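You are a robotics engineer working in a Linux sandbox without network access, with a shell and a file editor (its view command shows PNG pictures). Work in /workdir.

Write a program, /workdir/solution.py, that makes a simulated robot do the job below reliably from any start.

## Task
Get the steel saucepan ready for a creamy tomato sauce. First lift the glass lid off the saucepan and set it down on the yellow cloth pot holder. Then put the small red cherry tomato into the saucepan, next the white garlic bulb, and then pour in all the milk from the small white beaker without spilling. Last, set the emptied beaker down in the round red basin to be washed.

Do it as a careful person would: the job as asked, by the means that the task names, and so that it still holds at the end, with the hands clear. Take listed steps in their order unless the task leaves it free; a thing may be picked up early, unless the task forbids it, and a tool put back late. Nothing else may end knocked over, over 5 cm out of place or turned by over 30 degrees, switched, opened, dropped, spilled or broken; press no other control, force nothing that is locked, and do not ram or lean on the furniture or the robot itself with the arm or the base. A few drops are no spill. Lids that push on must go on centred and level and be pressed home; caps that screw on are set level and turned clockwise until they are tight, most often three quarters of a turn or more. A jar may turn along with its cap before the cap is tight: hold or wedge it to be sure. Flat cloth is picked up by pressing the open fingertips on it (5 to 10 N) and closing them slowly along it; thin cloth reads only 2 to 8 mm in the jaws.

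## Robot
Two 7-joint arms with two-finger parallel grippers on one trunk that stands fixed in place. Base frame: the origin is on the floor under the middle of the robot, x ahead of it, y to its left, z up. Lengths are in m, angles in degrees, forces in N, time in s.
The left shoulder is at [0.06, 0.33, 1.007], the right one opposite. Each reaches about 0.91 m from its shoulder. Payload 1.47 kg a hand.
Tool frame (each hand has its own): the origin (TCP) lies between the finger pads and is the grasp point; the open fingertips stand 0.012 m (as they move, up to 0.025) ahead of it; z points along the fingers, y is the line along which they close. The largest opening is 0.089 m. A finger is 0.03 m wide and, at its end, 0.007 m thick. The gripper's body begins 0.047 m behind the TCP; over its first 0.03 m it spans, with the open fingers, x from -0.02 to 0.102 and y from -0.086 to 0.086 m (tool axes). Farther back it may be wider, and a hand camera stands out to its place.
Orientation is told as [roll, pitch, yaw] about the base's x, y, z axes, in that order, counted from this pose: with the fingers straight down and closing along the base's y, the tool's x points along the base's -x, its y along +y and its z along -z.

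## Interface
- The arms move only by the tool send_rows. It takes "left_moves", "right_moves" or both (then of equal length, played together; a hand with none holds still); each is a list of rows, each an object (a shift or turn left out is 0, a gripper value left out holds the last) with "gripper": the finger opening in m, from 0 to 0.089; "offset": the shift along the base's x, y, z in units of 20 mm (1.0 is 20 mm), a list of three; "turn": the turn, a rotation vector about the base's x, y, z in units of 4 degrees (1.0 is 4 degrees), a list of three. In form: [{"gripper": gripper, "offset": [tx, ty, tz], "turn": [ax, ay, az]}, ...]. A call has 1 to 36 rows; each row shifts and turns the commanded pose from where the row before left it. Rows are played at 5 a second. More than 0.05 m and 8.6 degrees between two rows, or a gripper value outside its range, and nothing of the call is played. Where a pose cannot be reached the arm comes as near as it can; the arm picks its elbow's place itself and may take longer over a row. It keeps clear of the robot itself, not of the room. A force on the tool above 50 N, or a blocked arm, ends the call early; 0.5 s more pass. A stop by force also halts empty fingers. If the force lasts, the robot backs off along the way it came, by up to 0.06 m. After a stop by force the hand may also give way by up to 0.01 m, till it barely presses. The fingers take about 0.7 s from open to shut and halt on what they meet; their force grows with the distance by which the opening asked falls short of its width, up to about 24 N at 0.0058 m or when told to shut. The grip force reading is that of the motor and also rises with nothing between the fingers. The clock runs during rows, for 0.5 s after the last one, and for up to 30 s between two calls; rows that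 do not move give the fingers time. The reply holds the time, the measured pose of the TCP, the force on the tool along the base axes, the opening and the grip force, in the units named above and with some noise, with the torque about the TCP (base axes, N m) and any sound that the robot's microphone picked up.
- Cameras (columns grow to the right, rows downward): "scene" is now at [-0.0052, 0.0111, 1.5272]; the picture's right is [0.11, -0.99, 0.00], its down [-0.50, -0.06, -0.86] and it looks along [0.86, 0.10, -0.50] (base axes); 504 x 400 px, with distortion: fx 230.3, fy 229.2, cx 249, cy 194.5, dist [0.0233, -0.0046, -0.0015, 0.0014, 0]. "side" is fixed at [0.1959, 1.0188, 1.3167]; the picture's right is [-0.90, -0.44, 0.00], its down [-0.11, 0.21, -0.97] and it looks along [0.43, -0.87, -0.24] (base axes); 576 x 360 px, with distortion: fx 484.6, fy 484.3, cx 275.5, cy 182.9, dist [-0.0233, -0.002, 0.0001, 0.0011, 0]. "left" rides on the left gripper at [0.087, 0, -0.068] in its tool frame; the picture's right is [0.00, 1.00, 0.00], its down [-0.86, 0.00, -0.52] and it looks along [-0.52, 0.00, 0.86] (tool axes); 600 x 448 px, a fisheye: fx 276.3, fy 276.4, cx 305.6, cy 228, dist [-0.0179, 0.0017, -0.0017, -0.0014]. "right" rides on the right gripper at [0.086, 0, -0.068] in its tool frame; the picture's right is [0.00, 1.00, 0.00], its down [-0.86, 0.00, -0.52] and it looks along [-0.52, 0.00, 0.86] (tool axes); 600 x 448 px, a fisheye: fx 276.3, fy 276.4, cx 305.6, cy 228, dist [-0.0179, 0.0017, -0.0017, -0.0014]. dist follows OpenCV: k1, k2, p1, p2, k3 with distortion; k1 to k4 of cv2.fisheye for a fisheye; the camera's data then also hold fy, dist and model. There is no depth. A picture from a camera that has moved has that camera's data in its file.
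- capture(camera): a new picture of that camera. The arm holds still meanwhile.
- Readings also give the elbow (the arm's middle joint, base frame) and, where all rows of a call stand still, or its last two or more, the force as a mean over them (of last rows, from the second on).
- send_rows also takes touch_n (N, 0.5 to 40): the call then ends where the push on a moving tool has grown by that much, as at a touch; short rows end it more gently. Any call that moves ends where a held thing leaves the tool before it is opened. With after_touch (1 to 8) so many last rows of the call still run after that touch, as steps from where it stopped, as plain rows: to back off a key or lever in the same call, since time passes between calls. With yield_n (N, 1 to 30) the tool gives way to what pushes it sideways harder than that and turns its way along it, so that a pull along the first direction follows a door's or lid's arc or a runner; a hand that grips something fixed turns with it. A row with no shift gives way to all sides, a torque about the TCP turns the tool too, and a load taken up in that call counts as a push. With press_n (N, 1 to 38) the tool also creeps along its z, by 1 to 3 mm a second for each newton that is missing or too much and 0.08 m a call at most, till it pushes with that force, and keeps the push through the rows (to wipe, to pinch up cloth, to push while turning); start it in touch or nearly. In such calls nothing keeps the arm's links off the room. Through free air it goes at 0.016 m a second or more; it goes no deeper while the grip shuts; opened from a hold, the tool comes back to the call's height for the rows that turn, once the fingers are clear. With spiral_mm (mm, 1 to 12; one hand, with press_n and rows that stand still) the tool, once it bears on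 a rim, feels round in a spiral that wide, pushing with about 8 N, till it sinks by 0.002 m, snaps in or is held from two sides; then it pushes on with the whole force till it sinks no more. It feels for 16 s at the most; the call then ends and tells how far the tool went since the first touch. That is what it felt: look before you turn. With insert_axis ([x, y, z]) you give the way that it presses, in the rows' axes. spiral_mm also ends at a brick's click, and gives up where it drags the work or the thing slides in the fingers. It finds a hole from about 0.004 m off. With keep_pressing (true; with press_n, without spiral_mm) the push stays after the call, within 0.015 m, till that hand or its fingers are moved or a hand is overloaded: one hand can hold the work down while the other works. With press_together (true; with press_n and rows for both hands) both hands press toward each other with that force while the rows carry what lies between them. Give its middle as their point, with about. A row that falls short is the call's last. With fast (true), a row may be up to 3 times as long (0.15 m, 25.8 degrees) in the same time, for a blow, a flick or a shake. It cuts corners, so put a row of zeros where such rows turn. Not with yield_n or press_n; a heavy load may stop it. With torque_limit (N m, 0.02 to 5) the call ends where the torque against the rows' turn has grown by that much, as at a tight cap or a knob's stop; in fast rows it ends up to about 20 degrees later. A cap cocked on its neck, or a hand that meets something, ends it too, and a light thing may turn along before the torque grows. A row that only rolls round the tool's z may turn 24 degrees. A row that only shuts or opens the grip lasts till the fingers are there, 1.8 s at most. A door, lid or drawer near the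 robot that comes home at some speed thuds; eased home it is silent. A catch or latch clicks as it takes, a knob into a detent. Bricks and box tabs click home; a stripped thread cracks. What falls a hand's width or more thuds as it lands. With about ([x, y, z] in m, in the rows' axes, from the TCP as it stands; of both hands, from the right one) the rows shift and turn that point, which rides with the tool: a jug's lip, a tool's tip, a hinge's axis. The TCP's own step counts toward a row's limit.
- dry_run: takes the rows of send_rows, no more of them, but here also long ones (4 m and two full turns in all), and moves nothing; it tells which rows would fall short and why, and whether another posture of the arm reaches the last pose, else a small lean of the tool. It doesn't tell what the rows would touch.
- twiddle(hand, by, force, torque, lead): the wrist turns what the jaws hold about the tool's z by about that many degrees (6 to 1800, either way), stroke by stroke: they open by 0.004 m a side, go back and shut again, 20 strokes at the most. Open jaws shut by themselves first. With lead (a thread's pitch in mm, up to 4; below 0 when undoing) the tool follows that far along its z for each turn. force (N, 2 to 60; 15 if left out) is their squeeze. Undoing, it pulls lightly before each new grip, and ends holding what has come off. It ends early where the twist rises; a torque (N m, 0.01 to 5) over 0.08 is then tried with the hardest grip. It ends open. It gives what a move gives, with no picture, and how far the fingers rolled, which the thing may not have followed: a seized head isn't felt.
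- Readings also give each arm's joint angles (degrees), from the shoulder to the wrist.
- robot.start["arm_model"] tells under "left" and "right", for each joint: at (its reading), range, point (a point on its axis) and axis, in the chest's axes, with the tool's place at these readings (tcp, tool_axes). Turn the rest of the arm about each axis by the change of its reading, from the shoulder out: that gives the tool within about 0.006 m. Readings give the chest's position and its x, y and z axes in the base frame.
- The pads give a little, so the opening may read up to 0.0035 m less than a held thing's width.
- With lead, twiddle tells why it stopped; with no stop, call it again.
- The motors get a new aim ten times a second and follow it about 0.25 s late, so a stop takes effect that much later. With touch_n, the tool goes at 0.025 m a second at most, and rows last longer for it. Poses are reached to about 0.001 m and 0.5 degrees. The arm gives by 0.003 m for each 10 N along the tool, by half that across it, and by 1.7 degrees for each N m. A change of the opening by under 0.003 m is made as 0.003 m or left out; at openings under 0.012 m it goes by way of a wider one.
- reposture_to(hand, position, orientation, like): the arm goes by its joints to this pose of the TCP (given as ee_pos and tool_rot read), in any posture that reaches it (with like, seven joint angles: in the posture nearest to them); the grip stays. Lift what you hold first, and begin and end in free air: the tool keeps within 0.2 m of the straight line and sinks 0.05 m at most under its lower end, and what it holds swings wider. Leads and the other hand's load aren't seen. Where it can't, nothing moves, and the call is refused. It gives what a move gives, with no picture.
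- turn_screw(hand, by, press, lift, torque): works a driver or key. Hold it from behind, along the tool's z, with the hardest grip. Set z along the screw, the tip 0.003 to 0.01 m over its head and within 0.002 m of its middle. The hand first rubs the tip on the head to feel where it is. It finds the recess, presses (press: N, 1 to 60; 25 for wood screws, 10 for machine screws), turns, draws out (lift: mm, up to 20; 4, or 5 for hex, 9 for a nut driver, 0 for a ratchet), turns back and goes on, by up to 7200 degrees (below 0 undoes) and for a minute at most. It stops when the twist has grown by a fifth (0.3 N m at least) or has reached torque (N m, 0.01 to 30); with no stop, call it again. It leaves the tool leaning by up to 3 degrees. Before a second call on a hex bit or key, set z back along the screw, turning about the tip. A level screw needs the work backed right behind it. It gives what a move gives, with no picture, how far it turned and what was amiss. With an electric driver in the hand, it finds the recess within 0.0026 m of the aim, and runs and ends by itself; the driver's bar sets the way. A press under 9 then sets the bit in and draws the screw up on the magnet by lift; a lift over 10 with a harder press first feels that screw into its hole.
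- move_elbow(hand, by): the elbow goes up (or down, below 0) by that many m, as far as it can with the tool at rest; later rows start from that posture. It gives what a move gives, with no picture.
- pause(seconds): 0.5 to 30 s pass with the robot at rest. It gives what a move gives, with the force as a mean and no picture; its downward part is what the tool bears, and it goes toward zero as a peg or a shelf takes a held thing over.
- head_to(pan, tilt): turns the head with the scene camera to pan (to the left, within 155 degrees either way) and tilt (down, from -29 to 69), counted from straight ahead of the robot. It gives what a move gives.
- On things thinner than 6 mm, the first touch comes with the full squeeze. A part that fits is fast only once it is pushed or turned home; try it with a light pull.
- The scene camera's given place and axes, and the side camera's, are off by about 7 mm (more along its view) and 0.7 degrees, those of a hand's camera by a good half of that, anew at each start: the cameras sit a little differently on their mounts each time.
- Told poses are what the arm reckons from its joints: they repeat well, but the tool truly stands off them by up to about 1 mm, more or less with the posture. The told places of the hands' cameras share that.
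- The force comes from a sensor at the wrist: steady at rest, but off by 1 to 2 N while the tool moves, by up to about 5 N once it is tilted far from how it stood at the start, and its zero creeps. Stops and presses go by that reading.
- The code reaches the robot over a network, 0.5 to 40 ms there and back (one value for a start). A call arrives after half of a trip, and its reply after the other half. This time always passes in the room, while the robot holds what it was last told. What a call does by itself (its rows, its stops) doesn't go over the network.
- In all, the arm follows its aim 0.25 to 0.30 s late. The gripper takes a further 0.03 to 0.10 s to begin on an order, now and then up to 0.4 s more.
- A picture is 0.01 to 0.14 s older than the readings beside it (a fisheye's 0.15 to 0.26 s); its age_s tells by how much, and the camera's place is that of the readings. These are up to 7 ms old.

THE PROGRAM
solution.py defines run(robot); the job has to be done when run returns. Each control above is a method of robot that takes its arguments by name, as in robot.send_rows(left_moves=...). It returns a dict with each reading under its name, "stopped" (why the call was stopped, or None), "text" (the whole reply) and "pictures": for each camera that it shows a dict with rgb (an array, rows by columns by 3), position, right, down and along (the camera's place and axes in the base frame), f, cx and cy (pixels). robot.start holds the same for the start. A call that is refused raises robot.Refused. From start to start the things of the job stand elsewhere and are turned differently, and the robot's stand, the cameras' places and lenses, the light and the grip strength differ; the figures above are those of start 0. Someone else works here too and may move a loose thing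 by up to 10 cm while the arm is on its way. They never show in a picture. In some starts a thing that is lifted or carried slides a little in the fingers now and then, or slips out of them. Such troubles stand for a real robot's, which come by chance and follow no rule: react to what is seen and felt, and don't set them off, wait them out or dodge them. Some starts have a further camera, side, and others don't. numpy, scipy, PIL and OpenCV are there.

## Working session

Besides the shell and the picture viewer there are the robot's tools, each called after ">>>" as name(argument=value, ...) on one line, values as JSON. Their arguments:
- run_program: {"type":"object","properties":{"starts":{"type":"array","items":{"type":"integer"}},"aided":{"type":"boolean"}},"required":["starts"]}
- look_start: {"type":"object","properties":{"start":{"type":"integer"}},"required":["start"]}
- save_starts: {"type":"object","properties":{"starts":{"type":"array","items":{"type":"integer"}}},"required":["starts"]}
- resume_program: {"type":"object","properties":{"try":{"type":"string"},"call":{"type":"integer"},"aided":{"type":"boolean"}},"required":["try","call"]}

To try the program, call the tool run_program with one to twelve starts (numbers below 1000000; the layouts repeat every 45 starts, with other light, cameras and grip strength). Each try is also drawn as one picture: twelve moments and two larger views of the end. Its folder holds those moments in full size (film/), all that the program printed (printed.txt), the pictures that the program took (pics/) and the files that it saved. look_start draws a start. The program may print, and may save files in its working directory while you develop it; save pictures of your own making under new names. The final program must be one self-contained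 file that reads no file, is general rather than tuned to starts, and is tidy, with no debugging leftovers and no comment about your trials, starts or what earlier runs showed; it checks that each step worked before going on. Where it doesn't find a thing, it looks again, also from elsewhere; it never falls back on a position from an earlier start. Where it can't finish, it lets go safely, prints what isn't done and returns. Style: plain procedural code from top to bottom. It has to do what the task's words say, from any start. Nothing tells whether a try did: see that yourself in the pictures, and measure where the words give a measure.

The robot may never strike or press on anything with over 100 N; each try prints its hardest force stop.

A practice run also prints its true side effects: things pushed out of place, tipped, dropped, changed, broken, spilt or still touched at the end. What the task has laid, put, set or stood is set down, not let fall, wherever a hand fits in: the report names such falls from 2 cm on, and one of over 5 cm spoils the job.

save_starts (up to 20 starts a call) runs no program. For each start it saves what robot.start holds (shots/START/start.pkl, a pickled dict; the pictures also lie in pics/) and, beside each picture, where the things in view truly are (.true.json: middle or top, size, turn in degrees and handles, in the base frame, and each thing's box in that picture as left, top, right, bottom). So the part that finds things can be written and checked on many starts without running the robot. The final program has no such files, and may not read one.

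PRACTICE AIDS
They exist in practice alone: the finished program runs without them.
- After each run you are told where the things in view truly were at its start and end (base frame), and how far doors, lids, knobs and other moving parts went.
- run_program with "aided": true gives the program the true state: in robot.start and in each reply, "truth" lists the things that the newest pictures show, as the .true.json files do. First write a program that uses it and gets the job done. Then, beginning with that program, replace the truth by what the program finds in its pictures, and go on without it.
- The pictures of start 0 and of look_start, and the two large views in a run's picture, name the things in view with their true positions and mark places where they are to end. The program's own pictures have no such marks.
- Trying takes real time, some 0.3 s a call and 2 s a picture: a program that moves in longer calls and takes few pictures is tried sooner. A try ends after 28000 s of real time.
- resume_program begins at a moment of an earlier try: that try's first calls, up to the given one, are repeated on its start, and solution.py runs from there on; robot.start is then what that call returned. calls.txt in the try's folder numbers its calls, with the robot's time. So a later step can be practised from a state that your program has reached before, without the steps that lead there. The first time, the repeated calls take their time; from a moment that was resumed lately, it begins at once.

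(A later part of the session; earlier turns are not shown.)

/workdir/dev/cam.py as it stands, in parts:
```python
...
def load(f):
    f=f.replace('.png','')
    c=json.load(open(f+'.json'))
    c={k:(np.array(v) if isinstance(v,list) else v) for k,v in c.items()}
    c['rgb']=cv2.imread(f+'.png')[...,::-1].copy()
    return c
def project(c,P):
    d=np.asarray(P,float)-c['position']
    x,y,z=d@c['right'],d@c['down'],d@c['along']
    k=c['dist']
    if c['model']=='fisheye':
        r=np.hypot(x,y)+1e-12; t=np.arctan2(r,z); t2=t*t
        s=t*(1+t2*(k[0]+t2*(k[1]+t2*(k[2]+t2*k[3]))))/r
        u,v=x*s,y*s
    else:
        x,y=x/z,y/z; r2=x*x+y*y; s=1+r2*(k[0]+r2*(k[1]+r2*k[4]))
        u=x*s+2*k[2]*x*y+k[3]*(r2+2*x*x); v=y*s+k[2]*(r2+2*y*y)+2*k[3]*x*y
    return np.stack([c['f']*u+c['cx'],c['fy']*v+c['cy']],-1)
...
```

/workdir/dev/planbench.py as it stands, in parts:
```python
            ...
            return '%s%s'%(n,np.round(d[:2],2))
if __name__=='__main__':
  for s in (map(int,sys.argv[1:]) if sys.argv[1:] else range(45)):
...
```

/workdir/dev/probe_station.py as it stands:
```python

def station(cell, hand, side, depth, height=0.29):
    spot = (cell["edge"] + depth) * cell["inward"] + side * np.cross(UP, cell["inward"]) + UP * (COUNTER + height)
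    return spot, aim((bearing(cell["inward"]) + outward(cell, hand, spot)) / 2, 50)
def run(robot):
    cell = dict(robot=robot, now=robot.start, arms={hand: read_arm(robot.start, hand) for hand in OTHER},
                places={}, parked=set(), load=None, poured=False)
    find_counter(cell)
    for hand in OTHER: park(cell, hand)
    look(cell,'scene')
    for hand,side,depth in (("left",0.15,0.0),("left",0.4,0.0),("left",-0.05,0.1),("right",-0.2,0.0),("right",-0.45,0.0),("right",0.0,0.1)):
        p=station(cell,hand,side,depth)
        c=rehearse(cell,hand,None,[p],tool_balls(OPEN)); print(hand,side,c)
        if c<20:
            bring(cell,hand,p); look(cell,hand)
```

>>> run_program(starts=[100,101,102,103,104,105,106,107,116,117,132,133], aided=true)

```text
start 100: the program ran to its end; ended at 33 s after 25 calls; force stops 0; side effects: none; picture: runs/012_start100/film.png
truly, at the start (base frame, m): saucepan lid middle [0.68, 0.22, 1.015], turned 0.0 degrees; yellow pot holder middle [0.719, -0.305, 0.905], its own corners [[0.797, -0.382, 0.903], [0.797, -0.381, 0.909], [0.612, -0.309, 0.909], [0.611, -0.313, 0.903]], 58% lying open; cherry tomato middle [0.542, -0.248, 0.914], turned -65.0 degrees; saucepan middle [0.68, 0.303, 0.949], turned 90.0 degrees; garlic bulb middle [0.536, -0.104, 0.926], turned -12.0 degrees; milk jug middle [0.565, 0.011, 0.943], turned 177.0 degrees; enamel basin middle [0.795, -0.03, 0.936], turned 92.0 degrees; microwave start button middle [0.72, -0.191, 1.489], slid to -0.0 (shut 0.0, open 0.002); microwave stop button middle [0.72, -0.147, 1.489], slid to -0.0 (shut 0.0, open 0.002)
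truly, at the end (base frame, m): saucepan lid middle [0.68, 0.22, 1.015], turned 0.0 degrees; yellow pot holder middle [0.719, -0.305, 0.905], its own corners [[0.797, -0.382, 0.903], [0.797, -0.381, 0.909], [0.612, -0.309, 0.909], [0.611, -0.313, 0.903]], 58% lying open; cherry tomato middle [0.542, -0.248, 0.914], turned -65.0 degrees; saucepan middle [0.68, 0.303, 0.949], turned 90.0 degrees; garlic bulb middle [0.536, -0.104, 0.926], turned -12.0 degrees; milk jug middle [0.565, 0.011, 0.943], turned 177.0 degrees; enamel basin middle [0.795, -0.03, 0.936], turned 92.0 degrees; microwave stop button middle [0.72, -0.147, 1.489], slid to -0.0 (shut 0.0, open 0.002); microwave start button middle [0.72, -0.191, 1.489], slid to -0.0 (shut 0.0, open 0.002); microwave door middle [0.736, 0.076, 1.591], turned to 0.0 degrees (shut 0.0, open 100.0)
truly, parts that move: microwave start button slides from 0 (shut) to 2 (open) mm: -0 at the start, -0 to -0 on the way, -0 at the end; microwave stop button slides from 0 (shut) to 2 (open) mm: -0 at the start, -0 to -0 on the way, -0 at the end; cooker front left knob turns from 0 (shut) to 160 (open) degrees: 0 at the start, 0 to 0 on the way, 0 at the end; cooker back left knob turns from 0 (shut) to 160 (open) degrees: 0 at the start, 0 to 0 on the way, 0 at the end; bread bin lid turns from 0 (shut) to 78 (open) degrees: -0 at the start, -0 to -0 on the way, -0 at the end; microwave time dial turns from 0 (shut) to 330 (open) degrees: -0 at the start, -0 to -0 on the way, -0 at the end; microwave door turns from 0 (shut) to 100 (open) degrees: 0 at the start, 0 to 0 on the way, 0 at the end
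left 0.15 0.0
left 0.4 0.0
left -0.05 0.0
right -0.2 0.0
right -0.45 0.0
right 0.0 0.0

start 101: the program ran to its end; ended at 34 s after 23 calls; force stops 0; side effects: none; picture: runs/012_start101/film.png
truly, at the start (base frame, m): saucepan lid middle [0.68, 0.22, 1.015], turned 0.0 degrees; yellow pot holder middle [0.719, -0.305, 0.905], its own corners [[0.797, -0.382, 0.903], [0.797, -0.381, 0.909], [0.612, -0.309, 0.909], [0.611, -0.313, 0.903]], 58% lying open; cherry tomato middle [0.622, 0.049, 0.914], turned 59.0 degrees; saucepan middle [0.68, 0.303, 0.949], turned 90.0 degrees; garlic bulb middle [0.54, -0.287, 0.926], turned 158.0 degrees; milk jug middle [0.565, -0.065, 0.943], turned -59.0 degrees; enamel basin middle [0.817, -0.061, 0.936], turned -98.0 degrees; microwave start button middle [0.72, -0.191, 1.489], slid to -0.0 (shut 0.0, open 0.002); microwave stop button middle [0.72, -0.147, 1.489], slid to -0.0 (shut 0.0, open 0.002)
truly, at the end (base frame, m): saucepan lid middle [0.68, 0.22, 1.015], turned 0.0 degrees; yellow pot holder middle [0.719, -0.305, 0.905], its own corners [[0.797, -0.382, 0.903], [0.797, -0.381, 0.909], [0.612, -0.309, 0.909], [0.611, -0.313, 0.903]], 58% lying open; cherry tomato middle [0.622, 0.049, 0.914], turned 59.0 degrees; saucepan middle [0.68, 0.303, 0.949], turned 90.0 degrees; garlic bulb middle [0.54, -0.287, 0.926], turned 158.0 degrees; milk jug middle [0.565, -0.065, 0.943], turned -59.0 degrees; enamel basin middle [0.817, -0.061, 0.936], turned -98.0 degrees; microwave stop button middle [0.72, -0.147, 1.489], slid to -0.0 (shut 0.0, open 0.002); microwave start button middle [0.72, -0.191, 1.489], slid to -0.0 (shut 0.0, open 0.002); microwave door middle [0.736, 0.076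, 1.591], turned to 0.0 degrees (shut 0.0, open 100.0)
truly, parts that move: microwave start button slides from 0 (shut) to 2 (open) mm: -0 at the start, -0 to -0 on the way, -0 at the end; microwave stop button slides from 0 (shut) to 2 (open) mm: -0 at the start, -0 to -0 on the way, -0 at the end; cooker front left knob turns from 0 (shut) to 160 (open) degrees: 0 at the start, 0 to 0 on the way, 0 at the end; cooker back left knob turns from 0 (shut) to 160 (open) degrees: 0 at the start, 0 to 0 on the way, 0 at the end; bread bin lid turns from 0 (shut) to 78 (open) degrees: -0 at the start, -0 to -0 on the way, -0 at the end; microwave door turns from 0 (shut) to 100 (open) degrees: 0 at the start, 0 to 0 on the way, 0 at the end
left 0.15 0.0
left 0.4 0.0
left -0.05 0.0
right -0.2 0.0
right -0.45 0.0
right 0.0 0.0

start 102: the program ran to its end; ended at 33 s after 23 calls; force stops 0; side effects: none; picture: runs/012_start102/film.png
truly, at the start (base frame, m): saucepan lid middle [0.68, 0.27, 1.015], turned 0.0 degrees; yellow pot holder middle [0.719, -0.255, 0.905], its own corners [[0.797, -0.332, 0.903], [0.797, -0.331, 0.909], [0.612, -0.259, 0.909], [0.611, -0.263, 0.903]], 58% lying open; cherry tomato middle [0.582, -0.186, 0.914], turned -85.0 degrees; saucepan middle [0.68, 0.353, 0.949], turned 90.0 degrees; garlic bulb middle [0.61, -0.094, 0.926], turned 161.0 degrees; milk jug middle [0.544, 0.116, 0.943], turned 118.0 degrees; enamel basin middle [0.827, -0.004, 0.936], turned 95.0 degrees
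truly, at the end (base frame, m): saucepan lid middle [0.68, 0.27, 1.015], turned 0.0 degrees; yellow pot holder middle [0.719, -0.255, 0.905], its own corners [[0.797, -0.332, 0.903], [0.797, -0.331, 0.909], [0.612, -0.259, 0.909], [0.611, -0.263, 0.903]], 58% lying open; cherry tomato middle [0.582, -0.186, 0.914], turned -85.0 degrees; saucepan middle [0.68, 0.353, 0.949], turned 90.0 degrees; garlic bulb middle [0.61, -0.094, 0.926], turned 161.0 degrees; milk jug middle [0.544, 0.116, 0.943], turned 118.0 degrees; enamel basin middle [0.827, -0.004, 0.936], turned 95.0 degrees; microwave stop button middle [0.72, -0.097, 1.489], slid to -0.0 (shut 0.0, open 0.002); microwave start button middle [0.72, -0.141, 1.489], slid to -0.0 (shut 0.0, open 0.002); microwave time dial middle [0.711, -0.119, 1.597], turned to -0.0 degrees (shut 0.0, open 330.0); microwave door middle [0.736, 0.126, 1.591], turned to 0.0 degrees (shut 0.0, open 100.0)
truly, parts that move: microwave start button slides from 0 (shut) to 2 (open) mm: -0 at the start, -0 to -0 on the way, -0 at the end; cooker front left knob turns from 0 (shut) to 160 (open) degrees: 0 at the start, 0 to 0 on the way, 0 at the end; cooker back left knob turns from 0 (shut) to 160 (open) degrees: 0 at the start, 0 to 0 on the way, 0 at the end; microwave stop button slides from 0 (shut) to 2 (open) mm: -0 at the start, -0 to -0 on the way, -0 at the end; microwave time dial turns from 0 (shut) to 330 (open) degrees: -0 at the start, -0 to -0 on the way, -0 at the end; microwave door turns from 0 (shut) to 100 (open) degrees: 0 at the start, 0 to 0 on the way, 0 at the end; bread bin lid turns from 0 (shut) to 78 (open) degrees: -0 at the start, -0 to -0 on the way, -0 at the end
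left 0.15 0.0
left 0.4 0.0
left -0.05 0.0
right -0.2 0.0
right -0.45 0.0
right 0.0 0.0

start 103: the program ran to its end; ended at 32 s after 22 calls; force stops 0; side effects: none; picture: runs/012_start103/film.png
truly, at the start (base frame, m): saucepan lid middle [0.68, 0.22, 1.015], turned 0.0 degrees; yellow pot holder middle [0.719, -0.305, 0.905], its own corners [[0.797, -0.382, 0.903], [0.797, -0.381, 0.909], [0.612, -0.309, 0.909], [0.611, -0.313, 0.903]], 58% lying open; cherry tomato middle [0.584, -0.197, 0.914], turned 0.0 degrees; saucepan middle [0.68, 0.303, 0.949], turned 90.0 degrees; garlic bulb middle [0.57, -0.128, 0.926], turned 145.0 degrees; milk jug middle [0.548, 0.007, 0.943], turned -1.0 degrees; enamel basin middle [0.789, -0.041, 0.936], turned 10.0 degrees; microwave stop button middle [0.72, -0.147, 1.489], slid to -0.0 (shut 0.0, open 0.002); microwave start button middle [0.72, -0.191, 1.489], slid to -0.0 (shut 0.0, open 0.002)
truly, at the end (base frame, m): saucepan lid middle [0.68, 0.22, 1.015], turned 0.0 degrees; yellow pot holder middle [0.719, -0.305, 0.905], its own corners [[0.797, -0.382, 0.903], [0.797, -0.381, 0.909], [0.612, -0.309, 0.909], [0.611, -0.313, 0.903]], 58% lying open; cherry tomato middle [0.584, -0.197, 0.914], turned 0.0 degrees; saucepan middle [0.68, 0.303, 0.949], turned 90.0 degrees; garlic bulb middle [0.57, -0.128, 0.926], turned 145.0 degrees; milk jug middle [0.548, 0.007, 0.943], turned -1.0 degrees; enamel basin middle [0.789, -0.041, 0.936], turned 10.0 degrees; microwave stop button middle [0.72, -0.147, 1.489], slid to -0.0 (shut 0.0, open 0.002); microwave start button middle [0.72, -0.191, 1.489], slid to -0.0 (shut 0.0, open 0.002); microwave door middle [0.736, 0.076, 1.591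], turned to 0.0 degrees (shut 0.0, open 100.0)
truly, parts that move: microwave stop button slides from 0 (shut) to 2 (open) mm: -0 at the start, -0 to -0 on the way, -0 at the end; microwave start button slides from 0 (shut) to 2 (open) mm: -0 at the start, -0 to -0 on the way, -0 at the end; cooker front left knob turns from 0 (shut) to 160 (open) degrees: 0 at the start, 0 to 0 on the way, 0 at the end; cooker back left knob turns from 0 (shut) to 160 (open) degrees: 0 at the start, 0 to 0 on the way, 0 at the end; bread bin lid turns from 0 (shut) to 78 (open) degrees: -0 at the start, -0 to -0 on the way, -0 at the end; microwave time dial turns from 0 (shut) to 330 (open) degrees: -0 at the start, -0 to -0 on the way, -0 at the end; microwave door turns from 0 (shut) to 100 (open) degrees: 0 at the start, 0 to 0 on the way, 0 at the end
left 0.15 0.0
left 0.4 0.0
left -0.05 0.0
right -0.2 0.0
right -0.45 0.0
right 0.0 0.0

start 104: the program ran to its end; ended at 39 s after 26 calls; force stops 0; side effects: none; picture: runs/012_start104/film.png
truly, at the start (base frame, m): saucepan lid middle [0.361, 0.601, 1.015], turned 45.0 degrees; yellow pot holder middle [0.759, 0.257, 0.905], its own corners [[0.869, 0.258, 0.903], [0.868, 0.259, 0.909], [0.687, 0.179, 0.909], [0.688, 0.175, 0.903]], 58% lying open; cherry tomato middle [0.644, 0.155, 0.914], turned -171.0 degrees; saucepan middle [0.302, 0.66, 0.949], turned 135.0 degrees; garlic bulb middle [0.504, 0.281, 0.926], turned -146.0 degrees; milk jug middle [0.397, 0.367, 0.943], turned 45.0 degrees; enamel basin middle [0.631, 0.484, 0.936], turned -37.0 degrees
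truly, at the end (base frame, m): saucepan lid middle [0.361, 0.601, 1.015], turned 45.0 degrees; yellow pot holder middle [0.759, 0.257, 0.905], its own corners [[0.869, 0.258, 0.903], [0.868, 0.259, 0.909], [0.687, 0.179, 0.909], [0.688, 0.175, 0.903]], 58% lying open; cherry tomato middle [0.644, 0.155, 0.914], turned -171.0 degrees; saucepan middle [0.302, 0.66, 0.949], turned 135.0 degrees; garlic bulb middle [0.504, 0.281, 0.926], turned -146.0 degrees; milk jug middle [0.397, 0.367, 0.943], turned 45.0 degrees; enamel basin middle [0.631, 0.484, 0.936], turned -37.0 degrees; bread bin lid middle [-0.031, 1.021, 1.016], turned to -0.0 degrees (shut 0.0, open 78.0); cooker front left knob middle [0.792, -0.155, 0.833], turned to 0.0 degrees (shut 0.0, open 160.0)
truly, parts that move: bread bin lid turns from 0 (shut) to 78 (open) degrees: -0 at the start, -0 to -0 on the way, -0 at the end; cooker front left knob turns from 0 (shut) to 160 (open) degrees: 0 at the start, 0 to 0 on the way, 0 at the end
left 0.15 0.0
left 0.4 0.0
left -0.05 0.0
right -0.2 0.0
right -0.45 0.0
right 0.0 inf

start 105: the program ran to its end; ended at 30 s after 22 calls; force stops 0; side effects: none; picture: runs/012_start105/film.png
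truly, at the start (base frame, m): saucepan lid middle [0.68, 0.27, 1.015], turned 0.0 degrees; yellow pot holder middle [0.719, -0.255, 0.905], its own corners [[0.797, -0.332, 0.903], [0.797, -0.331, 0.909], [0.612, -0.259, 0.909], [0.611, -0.263, 0.903]], 58% lying open; cherry tomato middle [0.566, -0.286, 0.914], turned -105.0 degrees; saucepan middle [0.68, 0.353, 0.949], turned 90.0 degrees; garlic bulb middle [0.589, -0.1, 0.926], turned -73.0 degrees; milk jug middle [0.551, 0.086, 0.943], turned -155.0 degrees; enamel basin middle [0.81, 0.023, 0.936], turned 87.0 degrees; microwave start button middle [0.72, -0.141, 1.489], slid to -0.0 (shut 0.0, open 0.002); microwave stop button middle [0.72, -0.097, 1.489], slid to -0.0 (shut 0.0, open 0.002)
truly, at the end (base frame, m): saucepan lid middle [0.68, 0.27, 1.015], turned 0.0 degrees; yellow pot holder middle [0.719, -0.255, 0.905], its own corners [[0.797, -0.332, 0.903], [0.797, -0.331, 0.909], [0.612, -0.259, 0.909], [0.611, -0.263, 0.903]], 58% lying open; cherry tomato middle [0.566, -0.286, 0.914], turned -105.0 degrees; saucepan middle [0.68, 0.353, 0.949], turned 90.0 degrees; garlic bulb middle [0.589, -0.1, 0.926], turned -73.0 degrees; milk jug middle [0.551, 0.086, 0.943], turned -155.0 degrees; enamel basin middle [0.81, 0.023, 0.936], turned 87.0 degrees; microwave stop button middle [0.72, -0.097, 1.489], slid to -0.0 (shut 0.0, open 0.002); microwave start button middle [0.72, -0.141, 1.489], slid to -0.0 (shut 0.0, open 0.002); microwave time dial middle [0.711, -0.119, 1.597], turned to -0.0 degrees (shut 0.0, open 330.0); microwave door middle [0.736, 0.126, 1.591], turned to 0.0 degrees (shut 0.0, open 100.0)
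truly, parts that move: microwave start button slides from 0 (shut) to 2 (open) mm: -0 at the start, -0 to -0 on the way, -0 at the end; microwave stop button slides from 0 (shut) to 2 (open) mm: -0 at the start, -0 to -0 on the way, -0 at the end; cooker front left knob turns from 0 (shut) to 160 (open) degrees: 0 at the start, 0 to 0 on the way, 0 at the end; cooker back left knob turns from 0 (shut) to 160 (open) degrees: 0 at the start, 0 to 0 on the way, 0 at the end; microwave time dial turns from 0 (shut) to 330 (open) degrees: -0 at the start, -0 to -0 on the way, -0 at the end; microwave door turns from 0 (shut) to 100 (open) degrees: 0 at the start, 0 to 0 on the way, 0 at the end; bread bin lid turns from 0 (shut) to 78 (open) degrees: -0 at the start, -0 to -0 on the way, -0 at the end
left 0.15 0.0
left 0.4 0.0
left -0.05 0.0
right -0.2 0.0
right -0.45 0.0
right 0.0 0.0

start 106: the program ran to its end; ended at 31 s after 22 calls; force stops 0; side effects: none; picture: runs/012_start106/film.png
truly, at the start (base frame, m): saucepan lid middle [0.68, 0.17, 1.015], turned 0.0 degrees; yellow pot holder middle [0.719, -0.355, 0.905], its own corners [[0.797, -0.432, 0.903], [0.797, -0.431, 0.909], [0.612, -0.359, 0.909], [0.611, -0.363, 0.903]], 58% lying open; cherry tomato middle [0.578, -0.27, 0.914], turned 4.0 degrees; saucepan middle [0.68, 0.253, 0.949], turned 90.0 degrees; garlic bulb middle [0.565, -0.092, 0.926], turned 135.0 degrees; milk jug middle [0.57, 0.01, 0.943], turned 0.0 degrees; enamel basin middle [0.762, -0.075, 0.936], turned 95.0 degrees; microwave stop button middle [0.72, -0.197, 1.489], slid to -0.0 (shut 0.0, open 0.002); microwave start button middle [0.72, -0.24, 1.489], slid to -0.0 (shut 0.0, open 0.002)
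truly, at the end (base frame, m): saucepan lid middle [0.68, 0.17, 1.015], turned 0.0 degrees; yellow pot holder middle [0.719, -0.355, 0.905], its own corners [[0.797, -0.432, 0.903], [0.797, -0.431, 0.909], [0.612, -0.359, 0.909], [0.611, -0.363, 0.903]], 58% lying open; cherry tomato middle [0.578, -0.27, 0.914], turned 4.0 degrees; saucepan middle [0.68, 0.253, 0.949], turned 90.0 degrees; garlic bulb middle [0.565, -0.092, 0.926], turned 135.0 degrees; milk jug middle [0.57, 0.01, 0.943], turned 0.0 degrees; enamel basin middle [0.762, -0.075, 0.936], turned 95.0 degrees; microwave stop button middle [0.72, -0.197, 1.489], slid to -0.0 (shut 0.0, open 0.002); microwave start button middle [0.72, -0.24, 1.489], slid to -0.0 (shut 0.0, open 0.002); microwave door middle [0.736, 0.026, 1.591], turned to 0.0 degrees (shut 0.0, open 100.0)
truly, parts that move: microwave stop button slides from 0 (shut) to 2 (open) mm: -0 at the start, -0 to -0 on the way, -0 at the end; microwave start button slides from 0 (shut) to 2 (open) mm: -0 at the start, -0 to -0 on the way, -0 at the end; cooker front left knob turns from 0 (shut) to 160 (open) degrees: 0 at the start, 0 to 0 on the way, 0 at the end; cooker back left knob turns from 0 (shut) to 160 (open) degrees: 0 at the start, 0 to 0 on the way, 0 at the end; bread bin lid turns from 0 (shut) to 78 (open) degrees: -0 at the start, -0 to -0 on the way, -0 at the end; microwave door turns from 0 (shut) to 100 (open) degrees: 0 at the start, 0 to 0 on the way, 0 at the end
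left 0.15 0.0
left 0.4 0.0
left -0.05 0.0
right -0.2 0.0
right -0.45 0.0
right 0.0 0.0

start 107: the program ran to its end; ended at 33 s after 23 calls; force stops 0; side effects: none; picture: runs/012_start107/film.png
truly, at the start (base frame, m): saucepan lid middle [0.68, 0.22, 1.015], turned 0.0 degrees; yellow pot holder middle [0.719, -0.305, 0.905], its own corners [[0.797, -0.382, 0.903], [0.797, -0.381, 0.909], [0.612, -0.309, 0.909], [0.611, -0.313, 0.903]], 58% lying open; cherry tomato middle [0.577, -0.127, 0.914], turned 117.0 degrees; saucepan middle [0.68, 0.303, 0.949], turned 90.0 degrees; garlic bulb middle [0.554, -0.274, 0.926], turned 84.0 degrees; milk jug middle [0.567, 0.0, 0.943], turned -114.0 degrees; enamel basin middle [0.76, -0.05, 0.936], turned 0.0 degrees
truly, at the end (base frame, m): saucepan lid middle [0.68, 0.22, 1.015], turned 0.0 degrees; yellow pot holder middle [0.719, -0.305, 0.905], its own corners [[0.797, -0.382, 0.903], [0.797, -0.381, 0.909], [0.612, -0.309, 0.909], [0.611, -0.313, 0.903]], 58% lying open; cherry tomato middle [0.577, -0.127, 0.914], turned 117.0 degrees; saucepan middle [0.68, 0.303, 0.949], turned 90.0 degrees; garlic bulb middle [0.554, -0.274, 0.926], turned 84.0 degrees; milk jug middle [0.567, 0.0, 0.943], turned -114.0 degrees; enamel basin middle [0.76, -0.05, 0.936], turned 0.0 degrees; microwave stop button middle [0.72, -0.147, 1.489], slid to -0.0 (shut 0.0, open 0.002); microwave start button middle [0.72, -0.191, 1.489], slid to -0.0 (shut 0.0, open 0.002); microwave door middle [0.736, 0.076, 1.591], turned to 0.0 degrees (shut 0.0, open 100.0); microwave time dial middle [0.711, -0.169, 1.597], turned to -0.0 degrees (shut 0.0, open 330.0)
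truly, parts that move: microwave start button slides from 0 (shut) to 2 (open) mm: -0 at the start, -0 to -0 on the way, -0 at the end; microwave stop button slides from 0 (shut) to 2 (open) mm: -0 at the start, -0 to -0 on the way, -0 at the end; cooker front left knob turns from 0 (shut) to 160 (open) degrees: 0 at the start, 0 to 0 on the way, 0 at the end; cooker back left knob turns from 0 (shut) to 160 (open) degrees: 0 at the start, 0 to 0 on the way, 0 at the end; bread bin lid turns from 0 (shut) to 78 (open) degrees: -0 at the start, -0 to -0 on the way, -0 at the end; microwave time dial turns from 0 (shut) to 330 (open) degrees: -0 at the start, -0 to -0 on the way, -0 at the end; microwave door turns from 0 (shut) to 100 (open) degrees: 0 at the start, 0 to 0 on the way, 0 at the end
left 0.15 0.0
left 0.4 0.0
left -0.05 0.0
right -0.2 0.0
right -0.45 0.0
right 0.0 0.0

start 116: the program ran to its end; ended at 39 s after 26 calls; force stops 0; side effects: none; picture: runs/012_start116/film.png
truly, at the start (base frame, m): saucepan lid middle [0.325, 0.636, 1.015], turned 45.0 degrees; yellow pot holder middle [0.724, 0.293, 0.905], its own corners [[0.834, 0.293, 0.903], [0.833, 0.294, 0.909], [0.652, 0.214, 0.909], [0.653, 0.211, 0.903]], 58% lying open; cherry tomato middle [0.506, 0.288, 0.914], turned -98.0 degrees; saucepan middle [0.267, 0.695, 0.949], turned 135.0 degrees; garlic bulb middle [0.419, 0.339, 0.926], turned 90.0 degrees; milk jug middle [0.361, 0.445, 0.943], turned 45.0 degrees; enamel basin middle [0.595, 0.532, 0.936], turned 135.0 degrees
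truly, at the end (base frame, m): saucepan lid middle [0.325, 0.636, 1.015], turned 45.0 degrees; yellow pot holder middle [0.724, 0.293, 0.905], its own corners [[0.834, 0.293, 0.903], [0.833, 0.294, 0.909], [0.652, 0.214, 0.909], [0.653, 0.211, 0.903]], 58% lying open; cherry tomato middle [0.506, 0.288, 0.914], turned -98.0 degrees; saucepan middle [0.267, 0.695, 0.949], turned 135.0 degrees; garlic bulb middle [0.419, 0.339, 0.926], turned 90.0 degrees; milk jug middle [0.361, 0.445, 0.943], turned 45.0 degrees; enamel basin middle [0.595, 0.532, 0.936], turned 135.0 degrees; cooker front left knob middle [0.757, -0.12, 0.833], turned to 0.0 degrees (shut 0.0, open 160.0); bread bin lid middle [-0.067, 1.057, 1.016], turned to -0.0 degrees (shut 0.0, open 78.0)
truly, parts that move: bread bin lid turns from 0 (shut) to 78 (open) degrees: -0 at the start, -0 to -0 on the way, -0 at the end; cooker front left knob turns from 0 (shut) to 160 (open) degrees: 0 at the start, 0 to 0 on the way, 0 at the end
left 0.15 0.0
left 0.4 0.0
left -0.05 0.0
right -0.2 0.0
right -0.45 0.0
right 0.0 inf

start 117: the program ran to its end; ended at 36 s after 25 calls; force stops 0; side effects: none; picture: runs/012_start117/film.png
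truly, at the start (base frame, m): saucepan lid middle [0.637, -0.325, 1.015], turned -45.0 degrees; yellow pot holder middle [0.293, -0.723, 0.905], its own corners [[0.294, -0.834, 0.903], [0.295, -0.832, 0.909], [0.215, -0.652, 0.909], [0.211, -0.653, 0.903]], 58% lying open; cherry tomato middle [0.181, -0.608, 0.914], turned 106.0 degrees; saucepan middle [0.695, -0.266, 0.949], turned 45.0 degrees; garlic bulb middle [0.364, -0.404, 0.926], turned 76.0 degrees; milk jug middle [0.446, -0.36, 0.943], turned -45.0 degrees; enamel basin middle [0.502, -0.573, 0.936], turned -45.0 degrees
truly, at the end (base frame, m): saucepan lid middle [0.637, -0.325, 1.015], turned -45.0 degrees; yellow pot holder middle [0.293, -0.723, 0.905], its own corners [[0.294, -0.834, 0.903], [0.295, -0.832, 0.909], [0.215, -0.652, 0.909], [0.211, -0.653, 0.903]], 58% lying open; cherry tomato middle [0.181, -0.608, 0.914], turned 106.0 degrees; saucepan middle [0.695, -0.266, 0.949], turned 45.0 degrees; garlic bulb middle [0.364, -0.404, 0.926], turned 76.0 degrees; milk jug middle [0.446, -0.36, 0.943], turned -45.0 degrees; enamel basin middle [0.502, -0.573, 0.936], turned -45.0 degrees; microwave stop button middle [0.406, -0.612, 1.489], slid to -0.0 (shut 0.0, open 0.002); microwave start button middle [0.374, -0.643, 1.489], slid to -0.0 (shut 0.0, open 0.002); microwave door middle [0.575, -0.466, 1.591], turned to 0.0 degrees (shut 0.0, open 100.0)
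truly, parts that move: microwave stop button slides from 0 (shut) to 2 (open) mm: -0 at the start, -0 to -0 on the way, -0 at the end; microwave door turns from 0 (shut) to 100 (open) degrees: 0 at the start, 0 to 0 on the way, 0 at the end; cooker front left knob turns from 0 (shut) to 160 (open) degrees: 0 at the start, 0 to 0 on the way, 0 at the end; cooker back left knob turns from 0 (shut) to 160 (open) degrees: 0 at the start, 0 to 0 on the way, 0 at the end; microwave start button slides from 0 (shut) to 2 (open) mm: -0 at the start, -0 to -0 on the way, -0 at the end
left 0.15 0.0
left 0.4 0.0
left -0.05 inf
right -0.2 0.0
right -0.45 0.0
right 0.0 0.0

start 132: the program ran to its end; ended at 31 s after 23 calls; force stops 0; side effects: none; picture: runs/012_start132/film.png
truly, at the start (base frame, m): saucepan lid middle [0.68, 0.22, 1.015], turned 0.0 degrees; yellow pot holder middle [0.719, -0.305, 0.905], its own corners [[0.797, -0.382, 0.903], [0.797, -0.381, 0.909], [0.612, -0.309, 0.909], [0.611, -0.313, 0.903]], 58% lying open; cherry tomato middle [0.643, -0.179, 0.914], turned -20.0 degrees; saucepan middle [0.68, 0.303, 0.949], turned 90.0 degrees; garlic bulb middle [0.543, -0.038, 0.926], turned -170.0 degrees; milk jug middle [0.541, 0.222, 0.943], turned 90.0 degrees; enamel basin middle [0.837, -0.044, 0.936], turned -102.0 degrees
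truly, at the end (base frame, m): saucepan lid middle [0.68, 0.22, 1.015], turned 0.0 degrees; yellow pot holder middle [0.719, -0.305, 0.905], its own corners [[0.797, -0.382, 0.903], [0.797, -0.381, 0.909], [0.612, -0.309, 0.909], [0.611, -0.313, 0.903]], 58% lying open; cherry tomato middle [0.643, -0.179, 0.914], turned -20.0 degrees; saucepan middle [0.68, 0.303, 0.949], turned 90.0 degrees; garlic bulb middle [0.543, -0.038, 0.926], turned -170.0 degrees; milk jug middle [0.541, 0.222, 0.943], turned 90.0 degrees; enamel basin middle [0.837, -0.044, 0.936], turned -102.0 degrees
truly, parts that move: cooker front left knob turns from 0 (shut) to 160 (open) degrees: 0 at the start, 0 to 0 on the way, 0 at the end; cooker back left knob turns from 0 (shut) to 160 (open) degrees: 0 at the start, 0 to 0 on the way, 0 at the end; bread bin lid turns from 0 (shut) to 78 (open) degrees: -0 at the start, -0 to -0 on the way, -0 at the end
left 0.15 0.0
left 0.4 0.0
left -0.05 0.0
right -0.2 0.0
right -0.45 0.0
right 0.0 0.0

start 133: the program ran to its end; ended at 32 s after 23 calls; force stops 0; side effects: none; picture: runs/012_start133/film.png
truly, at the start (base frame, m): saucepan lid middle [0.73, 0.22, 1.015], turned 0.0 degrees; yellow pot holder middle [0.769, -0.305, 0.905], its own corners [[0.847, -0.382, 0.903], [0.847, -0.381, 0.909], [0.662, -0.309, 0.909], [0.661, -0.313, 0.903]], 58% lying open; cherry tomato middle [0.616, -0.257, 0.914], turned 23.0 degrees; saucepan middle [0.73, 0.303, 0.949], turned 90.0 degrees; garlic bulb middle [0.606, -0.172, 0.926], turned 48.0 degrees; milk jug middle [0.604, 0.05, 0.943], turned 10.0 degrees; enamel basin middle [0.825, -0.048, 0.936], turned 98.0 degrees
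truly, at the end (base frame, m): saucepan lid middle [0.73, 0.22, 1.015], turned 0.0 degrees; yellow pot holder middle [0.769, -0.305, 0.905], its own corners [[0.847, -0.382, 0.903], [0.847, -0.381, 0.909], [0.662, -0.309, 0.909], [0.661, -0.313, 0.903]], 58% lying open; cherry tomato middle [0.616, -0.257, 0.914], turned 23.0 degrees; saucepan middle [0.73, 0.303, 0.949], turned 90.0 degrees; garlic bulb middle [0.606, -0.172, 0.926], turned 48.0 degrees; milk jug middle [0.604, 0.05, 0.943], turned 10.0 degrees; enamel basin middle [0.825, -0.048, 0.936], turned 98.0 degrees; microwave stop button middle [0.77, -0.147, 1.489], slid to -0.0 (shut 0.0, open 0.002); microwave start button middle [0.77, -0.191, 1.489], slid to -0.0 (shut 0.0, open 0.002); microwave door middle [0.786, 0.076, 1.591], turned to 0.0 degrees (shut 0.0, open 100.0)
truly, parts that move: cooker front left knob turns from 0 (shut) to 160 (open) degrees: 0 at the start, 0 to 0 on the way, 0 at the end; bread bin lid turns from 0 (shut) to 78 (open) degrees: -0 at the start, -0 to -0 on the way, -0 at the end; microwave door turns from 0 (shut) to 100 (open) degrees: 0 at the start, 0 to 0 on the way, 0 at the end; microwave stop button slides from 0 (shut) to 2 (open) mm: -0 at the start, -0 to -0 on the way, -0 at the end; microwave start button slides from 0 (shut) to 2 (open) mm: -0 at the start, -0 to -0 on the way, -0 at the end; cooker back left knob turns from 0 (shut) to 160 (open) degrees: 0 at the start, 0 to 0 on the way, 0 at the end
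left 0.15 0.0
left 0.4 0.0
left -0.05 0.0
right -0.2 0.0
right -0.45 0.0
right 0.0 0.0
```

```bash
cd /workdir
cat > dev/data.py <<'EOF'
import json,glob,sys,os,pickle,numpy as np,cv2
sys.path.insert(0,'/workdir/dev')
from cam import load
NAMES={'saucepan lid':'lid','yellow pot holder':'cloth','cherry tomato':'tomato','garlic bulb':'garlic','milk jug':'beaker','enamel basin':'basin','saucepan':'pan'}
def hd(a): return np.array([np.cos(np.radians(a)),np.sin(np.radians(a)),0])
def places(truth):
    P={};tilt={}
    for t in truth:
        n=NAMES.get(t['name'])
        if not n: continue
        p=np.array(t['centre'][:2]+[t['foot_top_z'][0] if 'foot_top_z' in t else 0.9])
        if n=='pan': p=p-0.083*hd(t['yaw'])
        P[n]=p; tilt[n]=t.get('tilt',0)
    return P,tilt
def layout(s):
    T={}
    for f in glob.glob(f'/workdir/shots/{s%45}/pics/*.true.json'):
        for t in json.load(open(f))['things']: T[t['name']]=t
    P=places(T.values())[0]; inw=hd(T['saucepan']['yaw']-90)
    return P,inw,P['pan']@inw-0.165
def items(d):
    T=json.load(open(d+'/truths.json')); s=int(d.split('start')[1])
    fs=[f for f in sorted(glob.glob(d+'/pics/*.png')) if not os.path.basename(f).startswith('000')]
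    P,inw,edge=layout(s); out=[]; tl={}
    for f,(k,v) in zip(fs,T.items()):
        assert v['camera'] in f
        Q,t=places(v['truth']); P={**P,**Q}; tl={**tl,**t}; h=v['camera']; held=None
        if h!='scene' and v['now'][h+'_grip_force']>1:
            held=min(['lid','tomato','garlic','beaker'],key=lambda n:abs(v['now'][h+'_width']-dict(lid=.04,tomato=.028,garlic=.056,beaker=.073)[n]))
        out.append(dict(file=f,run=d,camera=h,P=P,tilt=tl,listed=set(Q),now=v['now'],held=held,inward=inw,edge=edge))
    return out
def all_items(pat='/workdir/runs/0*'):
    return [i for d in sorted(glob.glob(pat)) if os.path.exists(d+'/truths.json') and '010_' not in d for i in items(d)]
EOF
python3 - <<'EOF'
import sys; sys.path.insert(0,'/workdir/dev')
from data import *
I=all_items(); print(len(I))
ims=[]
for s in (101,104,117,132):
    it=[i for i in I if i['run'].endswith('012_start%d'%s) and i['camera']!='scene']
    ims+=[cv2.imread(it[0]['file']),cv2.imread([i for i in it if i['camera']=='right'][0]['file'])]
cv2.imwrite('/tmp/m.png',cv2.resize(np.vstack([np.hstack(ims[i:i+4]) for i in (0,4)]),None,fx=.8,fy=.8,interpolation=cv2.INTER_AREA))
EOF
```

```text
Traceback (most recent call last):
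  File "<stdin>", line 3, in <module>
  File "/workdir/dev/data.py", line 33, in all_items
    return [i for d in sorted(glob.glob(pat)) if os.path.exists(d+'/truths.json') and '010_' not in d for i in items(d)]
                                                                                                               ~~~~~^^^
  File "/workdir/dev/data.py", line 28, in items
    if h!='scene' and v['now'][h+'_grip_force']>1:
                      ~~~~~~~~^^^^^^^^^^^^^^^^^
KeyError: 'side_grip_force'
```

View /tmp/m.png

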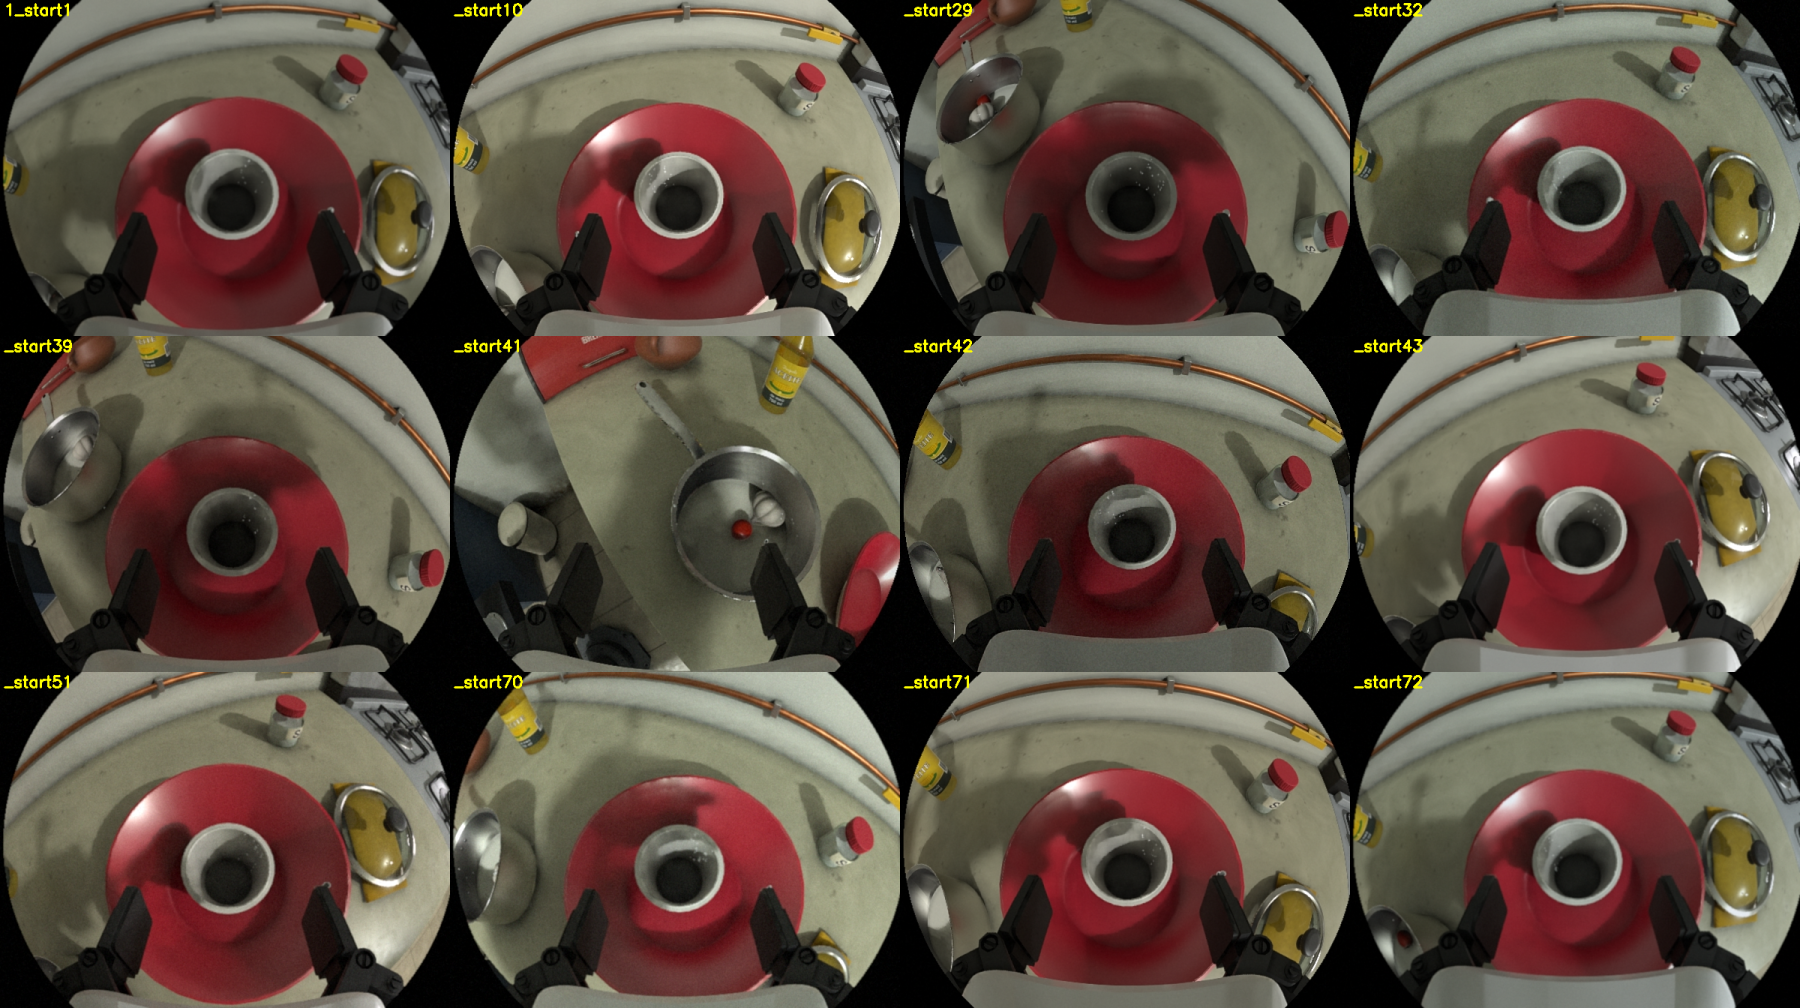

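```bash
cd /workdir; sed -i "s/if h!='scene' and v/if h in('left','right') and v/; s/'010_' not in d/'010_' not in d and '008_' not in d/" dev/data.py
python3 - <<'EOF' && echo ok
import sys; sys.path.insert(0,'/workdir/dev')
from data import *
I=all_items(); print(len(I))
ims=[]
for s in (101,104,117,132):
    it=[i for i in I if i['run'].endswith('012_start%d'%s) and i['camera']!='scene']
    ims+=[cv2.imread(it[0]['file']),cv2.imread([i for i in it if i['camera']=='right'][0]['file'])]
cv2.imwrite('/tmp/m2.png',cv2.resize(np.vstack([np.hstack(ims[i:i+4]) for i in (0,4)]),None,fx=.8,fy=.8,interpolation=cv2.INTER_AREA))
EOF
```

```text
468
ok
```

View /tmp/m2.png

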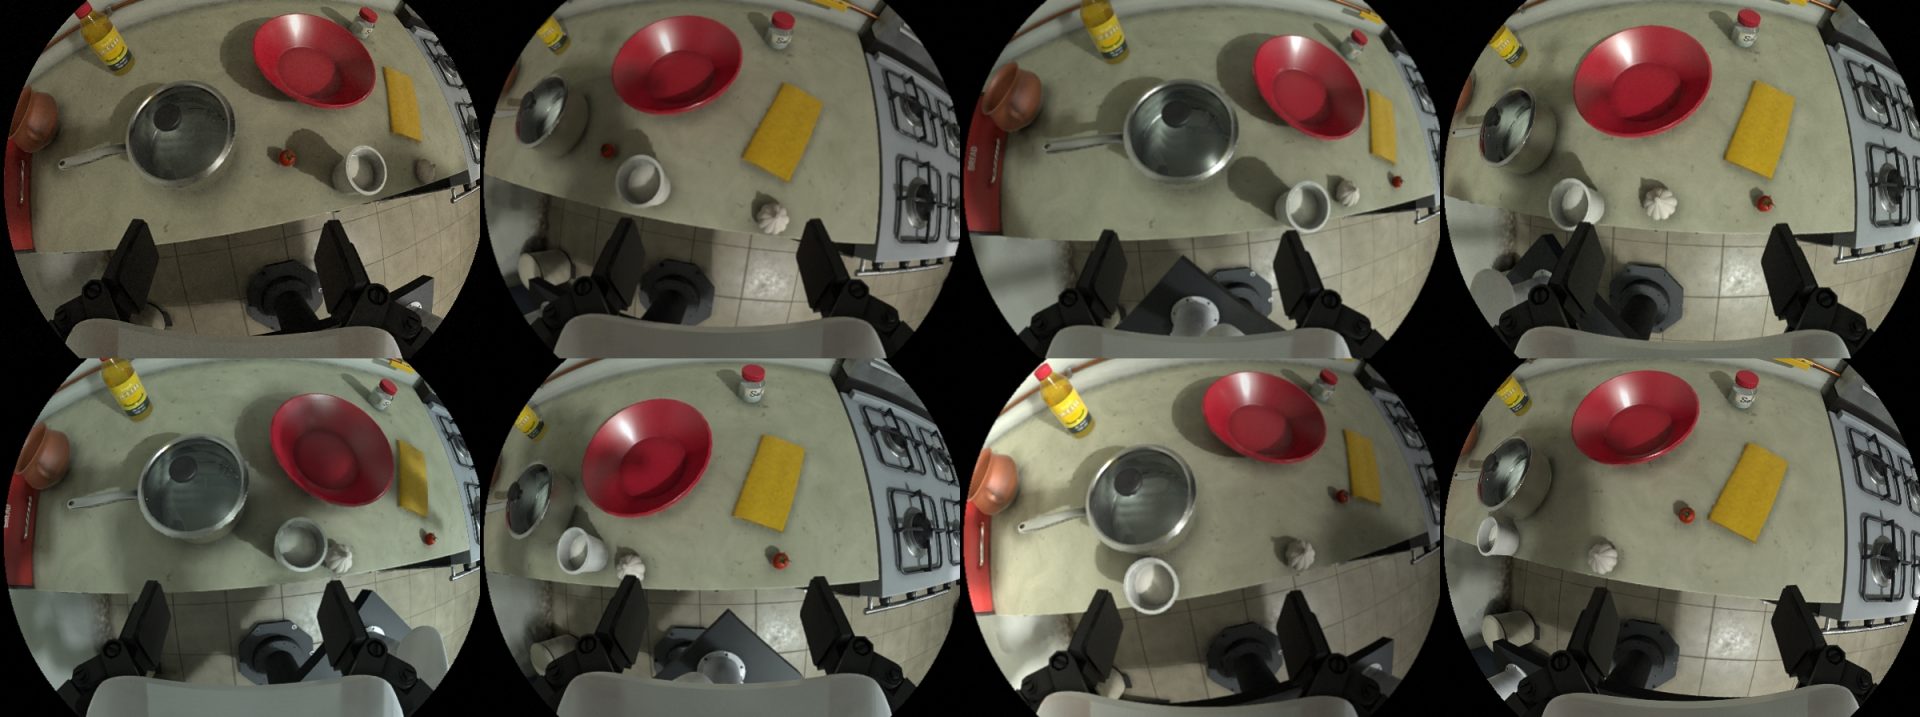

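```bash
cd /workdir; cat > dev/crops.py <<'EOF'
import sys; sys.path.insert(0,'/workdir/dev')
from data import *
from cam import project
def crop(c,p,half,n=150):
    a=np.linspace(half,-half,n); P=p+a[:,None,None]*[1,0,0]+a[None,:,None]*[0,1,0]
    uv=project(c,P).astype(np.float32); return cv2.remap(cv2.GaussianBlur(c['rgb'],(0,0),0.7),uv[...,0],uv[...,1],cv2.INTER_LINEAR)
def chroma(im,ref):
    l=np.log(cv2.GaussianBlur(im.astype(np.float32),(0,0),1.5)+4); return np.dstack([l[...,0]-l[...,1],l[...,2]-l[...,1]])-ref
if __name__=='__main__':
    name,h,half=sys.argv[1],float(sys.argv[2]),float(sys.argv[3]); cond=sys.argv[4]; col=len(sys.argv)>5
    I=[i for i in all_items() if i['camera'] in('left','right') and i['held']!=name]
    rng=np.random.default_rng(1); rng.shuffle(I); out=[]
    for i in I:
        P=i['P']; p=P[name]+[0,0,h]; cam=np.array(json.load(open(i['file'][:-4]+'.json'))['position']); d=p-cam
        ang=np.degrees(np.arctan2(np.hypot(*d[:2]),-d[2])); dist=np.linalg.norm(d); inpan=np.hypot(*(P[name]-P['pan'])[:2])<.08; held=i['held']
        if not eval(cond): continue
        c=load(i['file']); im=crop(c,p,half)
        if (im.sum(2)<8).mean()>.3: continue
        if col:
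            big=chroma(crop(c,(i['edge']+.25)*i['inward']+[0,0,.9],.25),0).reshape(-1,2); ref=np.median(big,0)
            ch=chroma(im,ref); im=np.vstack([im,np.clip(128+np.dstack([ch[...,0]*600,ch.sum(2)*0,ch[...,1]*600]),0,255).astype(np.uint8)])
        im=im[...,::-1].copy(); cv2.putText(im,'%d %.2f'%(ang,dist),(2,12),0,.4,(0,255,255),1); out.append(im)
        if len(out)==(36 if col else 48): break
    while len(out)%12: out.append(out[0]*0)
    cv2.imwrite('/tmp/c.png',np.vstack([np.hstack(out[k:k+12]) for k in range(0,len(out),12)]))
EOF
python3 dev/crops.py garlic 0.023 0.075 "ang<55 and not inpan" 1; cp /tmp/c.png /tmp/c1.png;  python3 dev/crops.py garlic 0.023 0.11 "ang<35 and inpan"; cp /tmp/c.png /tmp/c2.png
```

```text
(no output)
```

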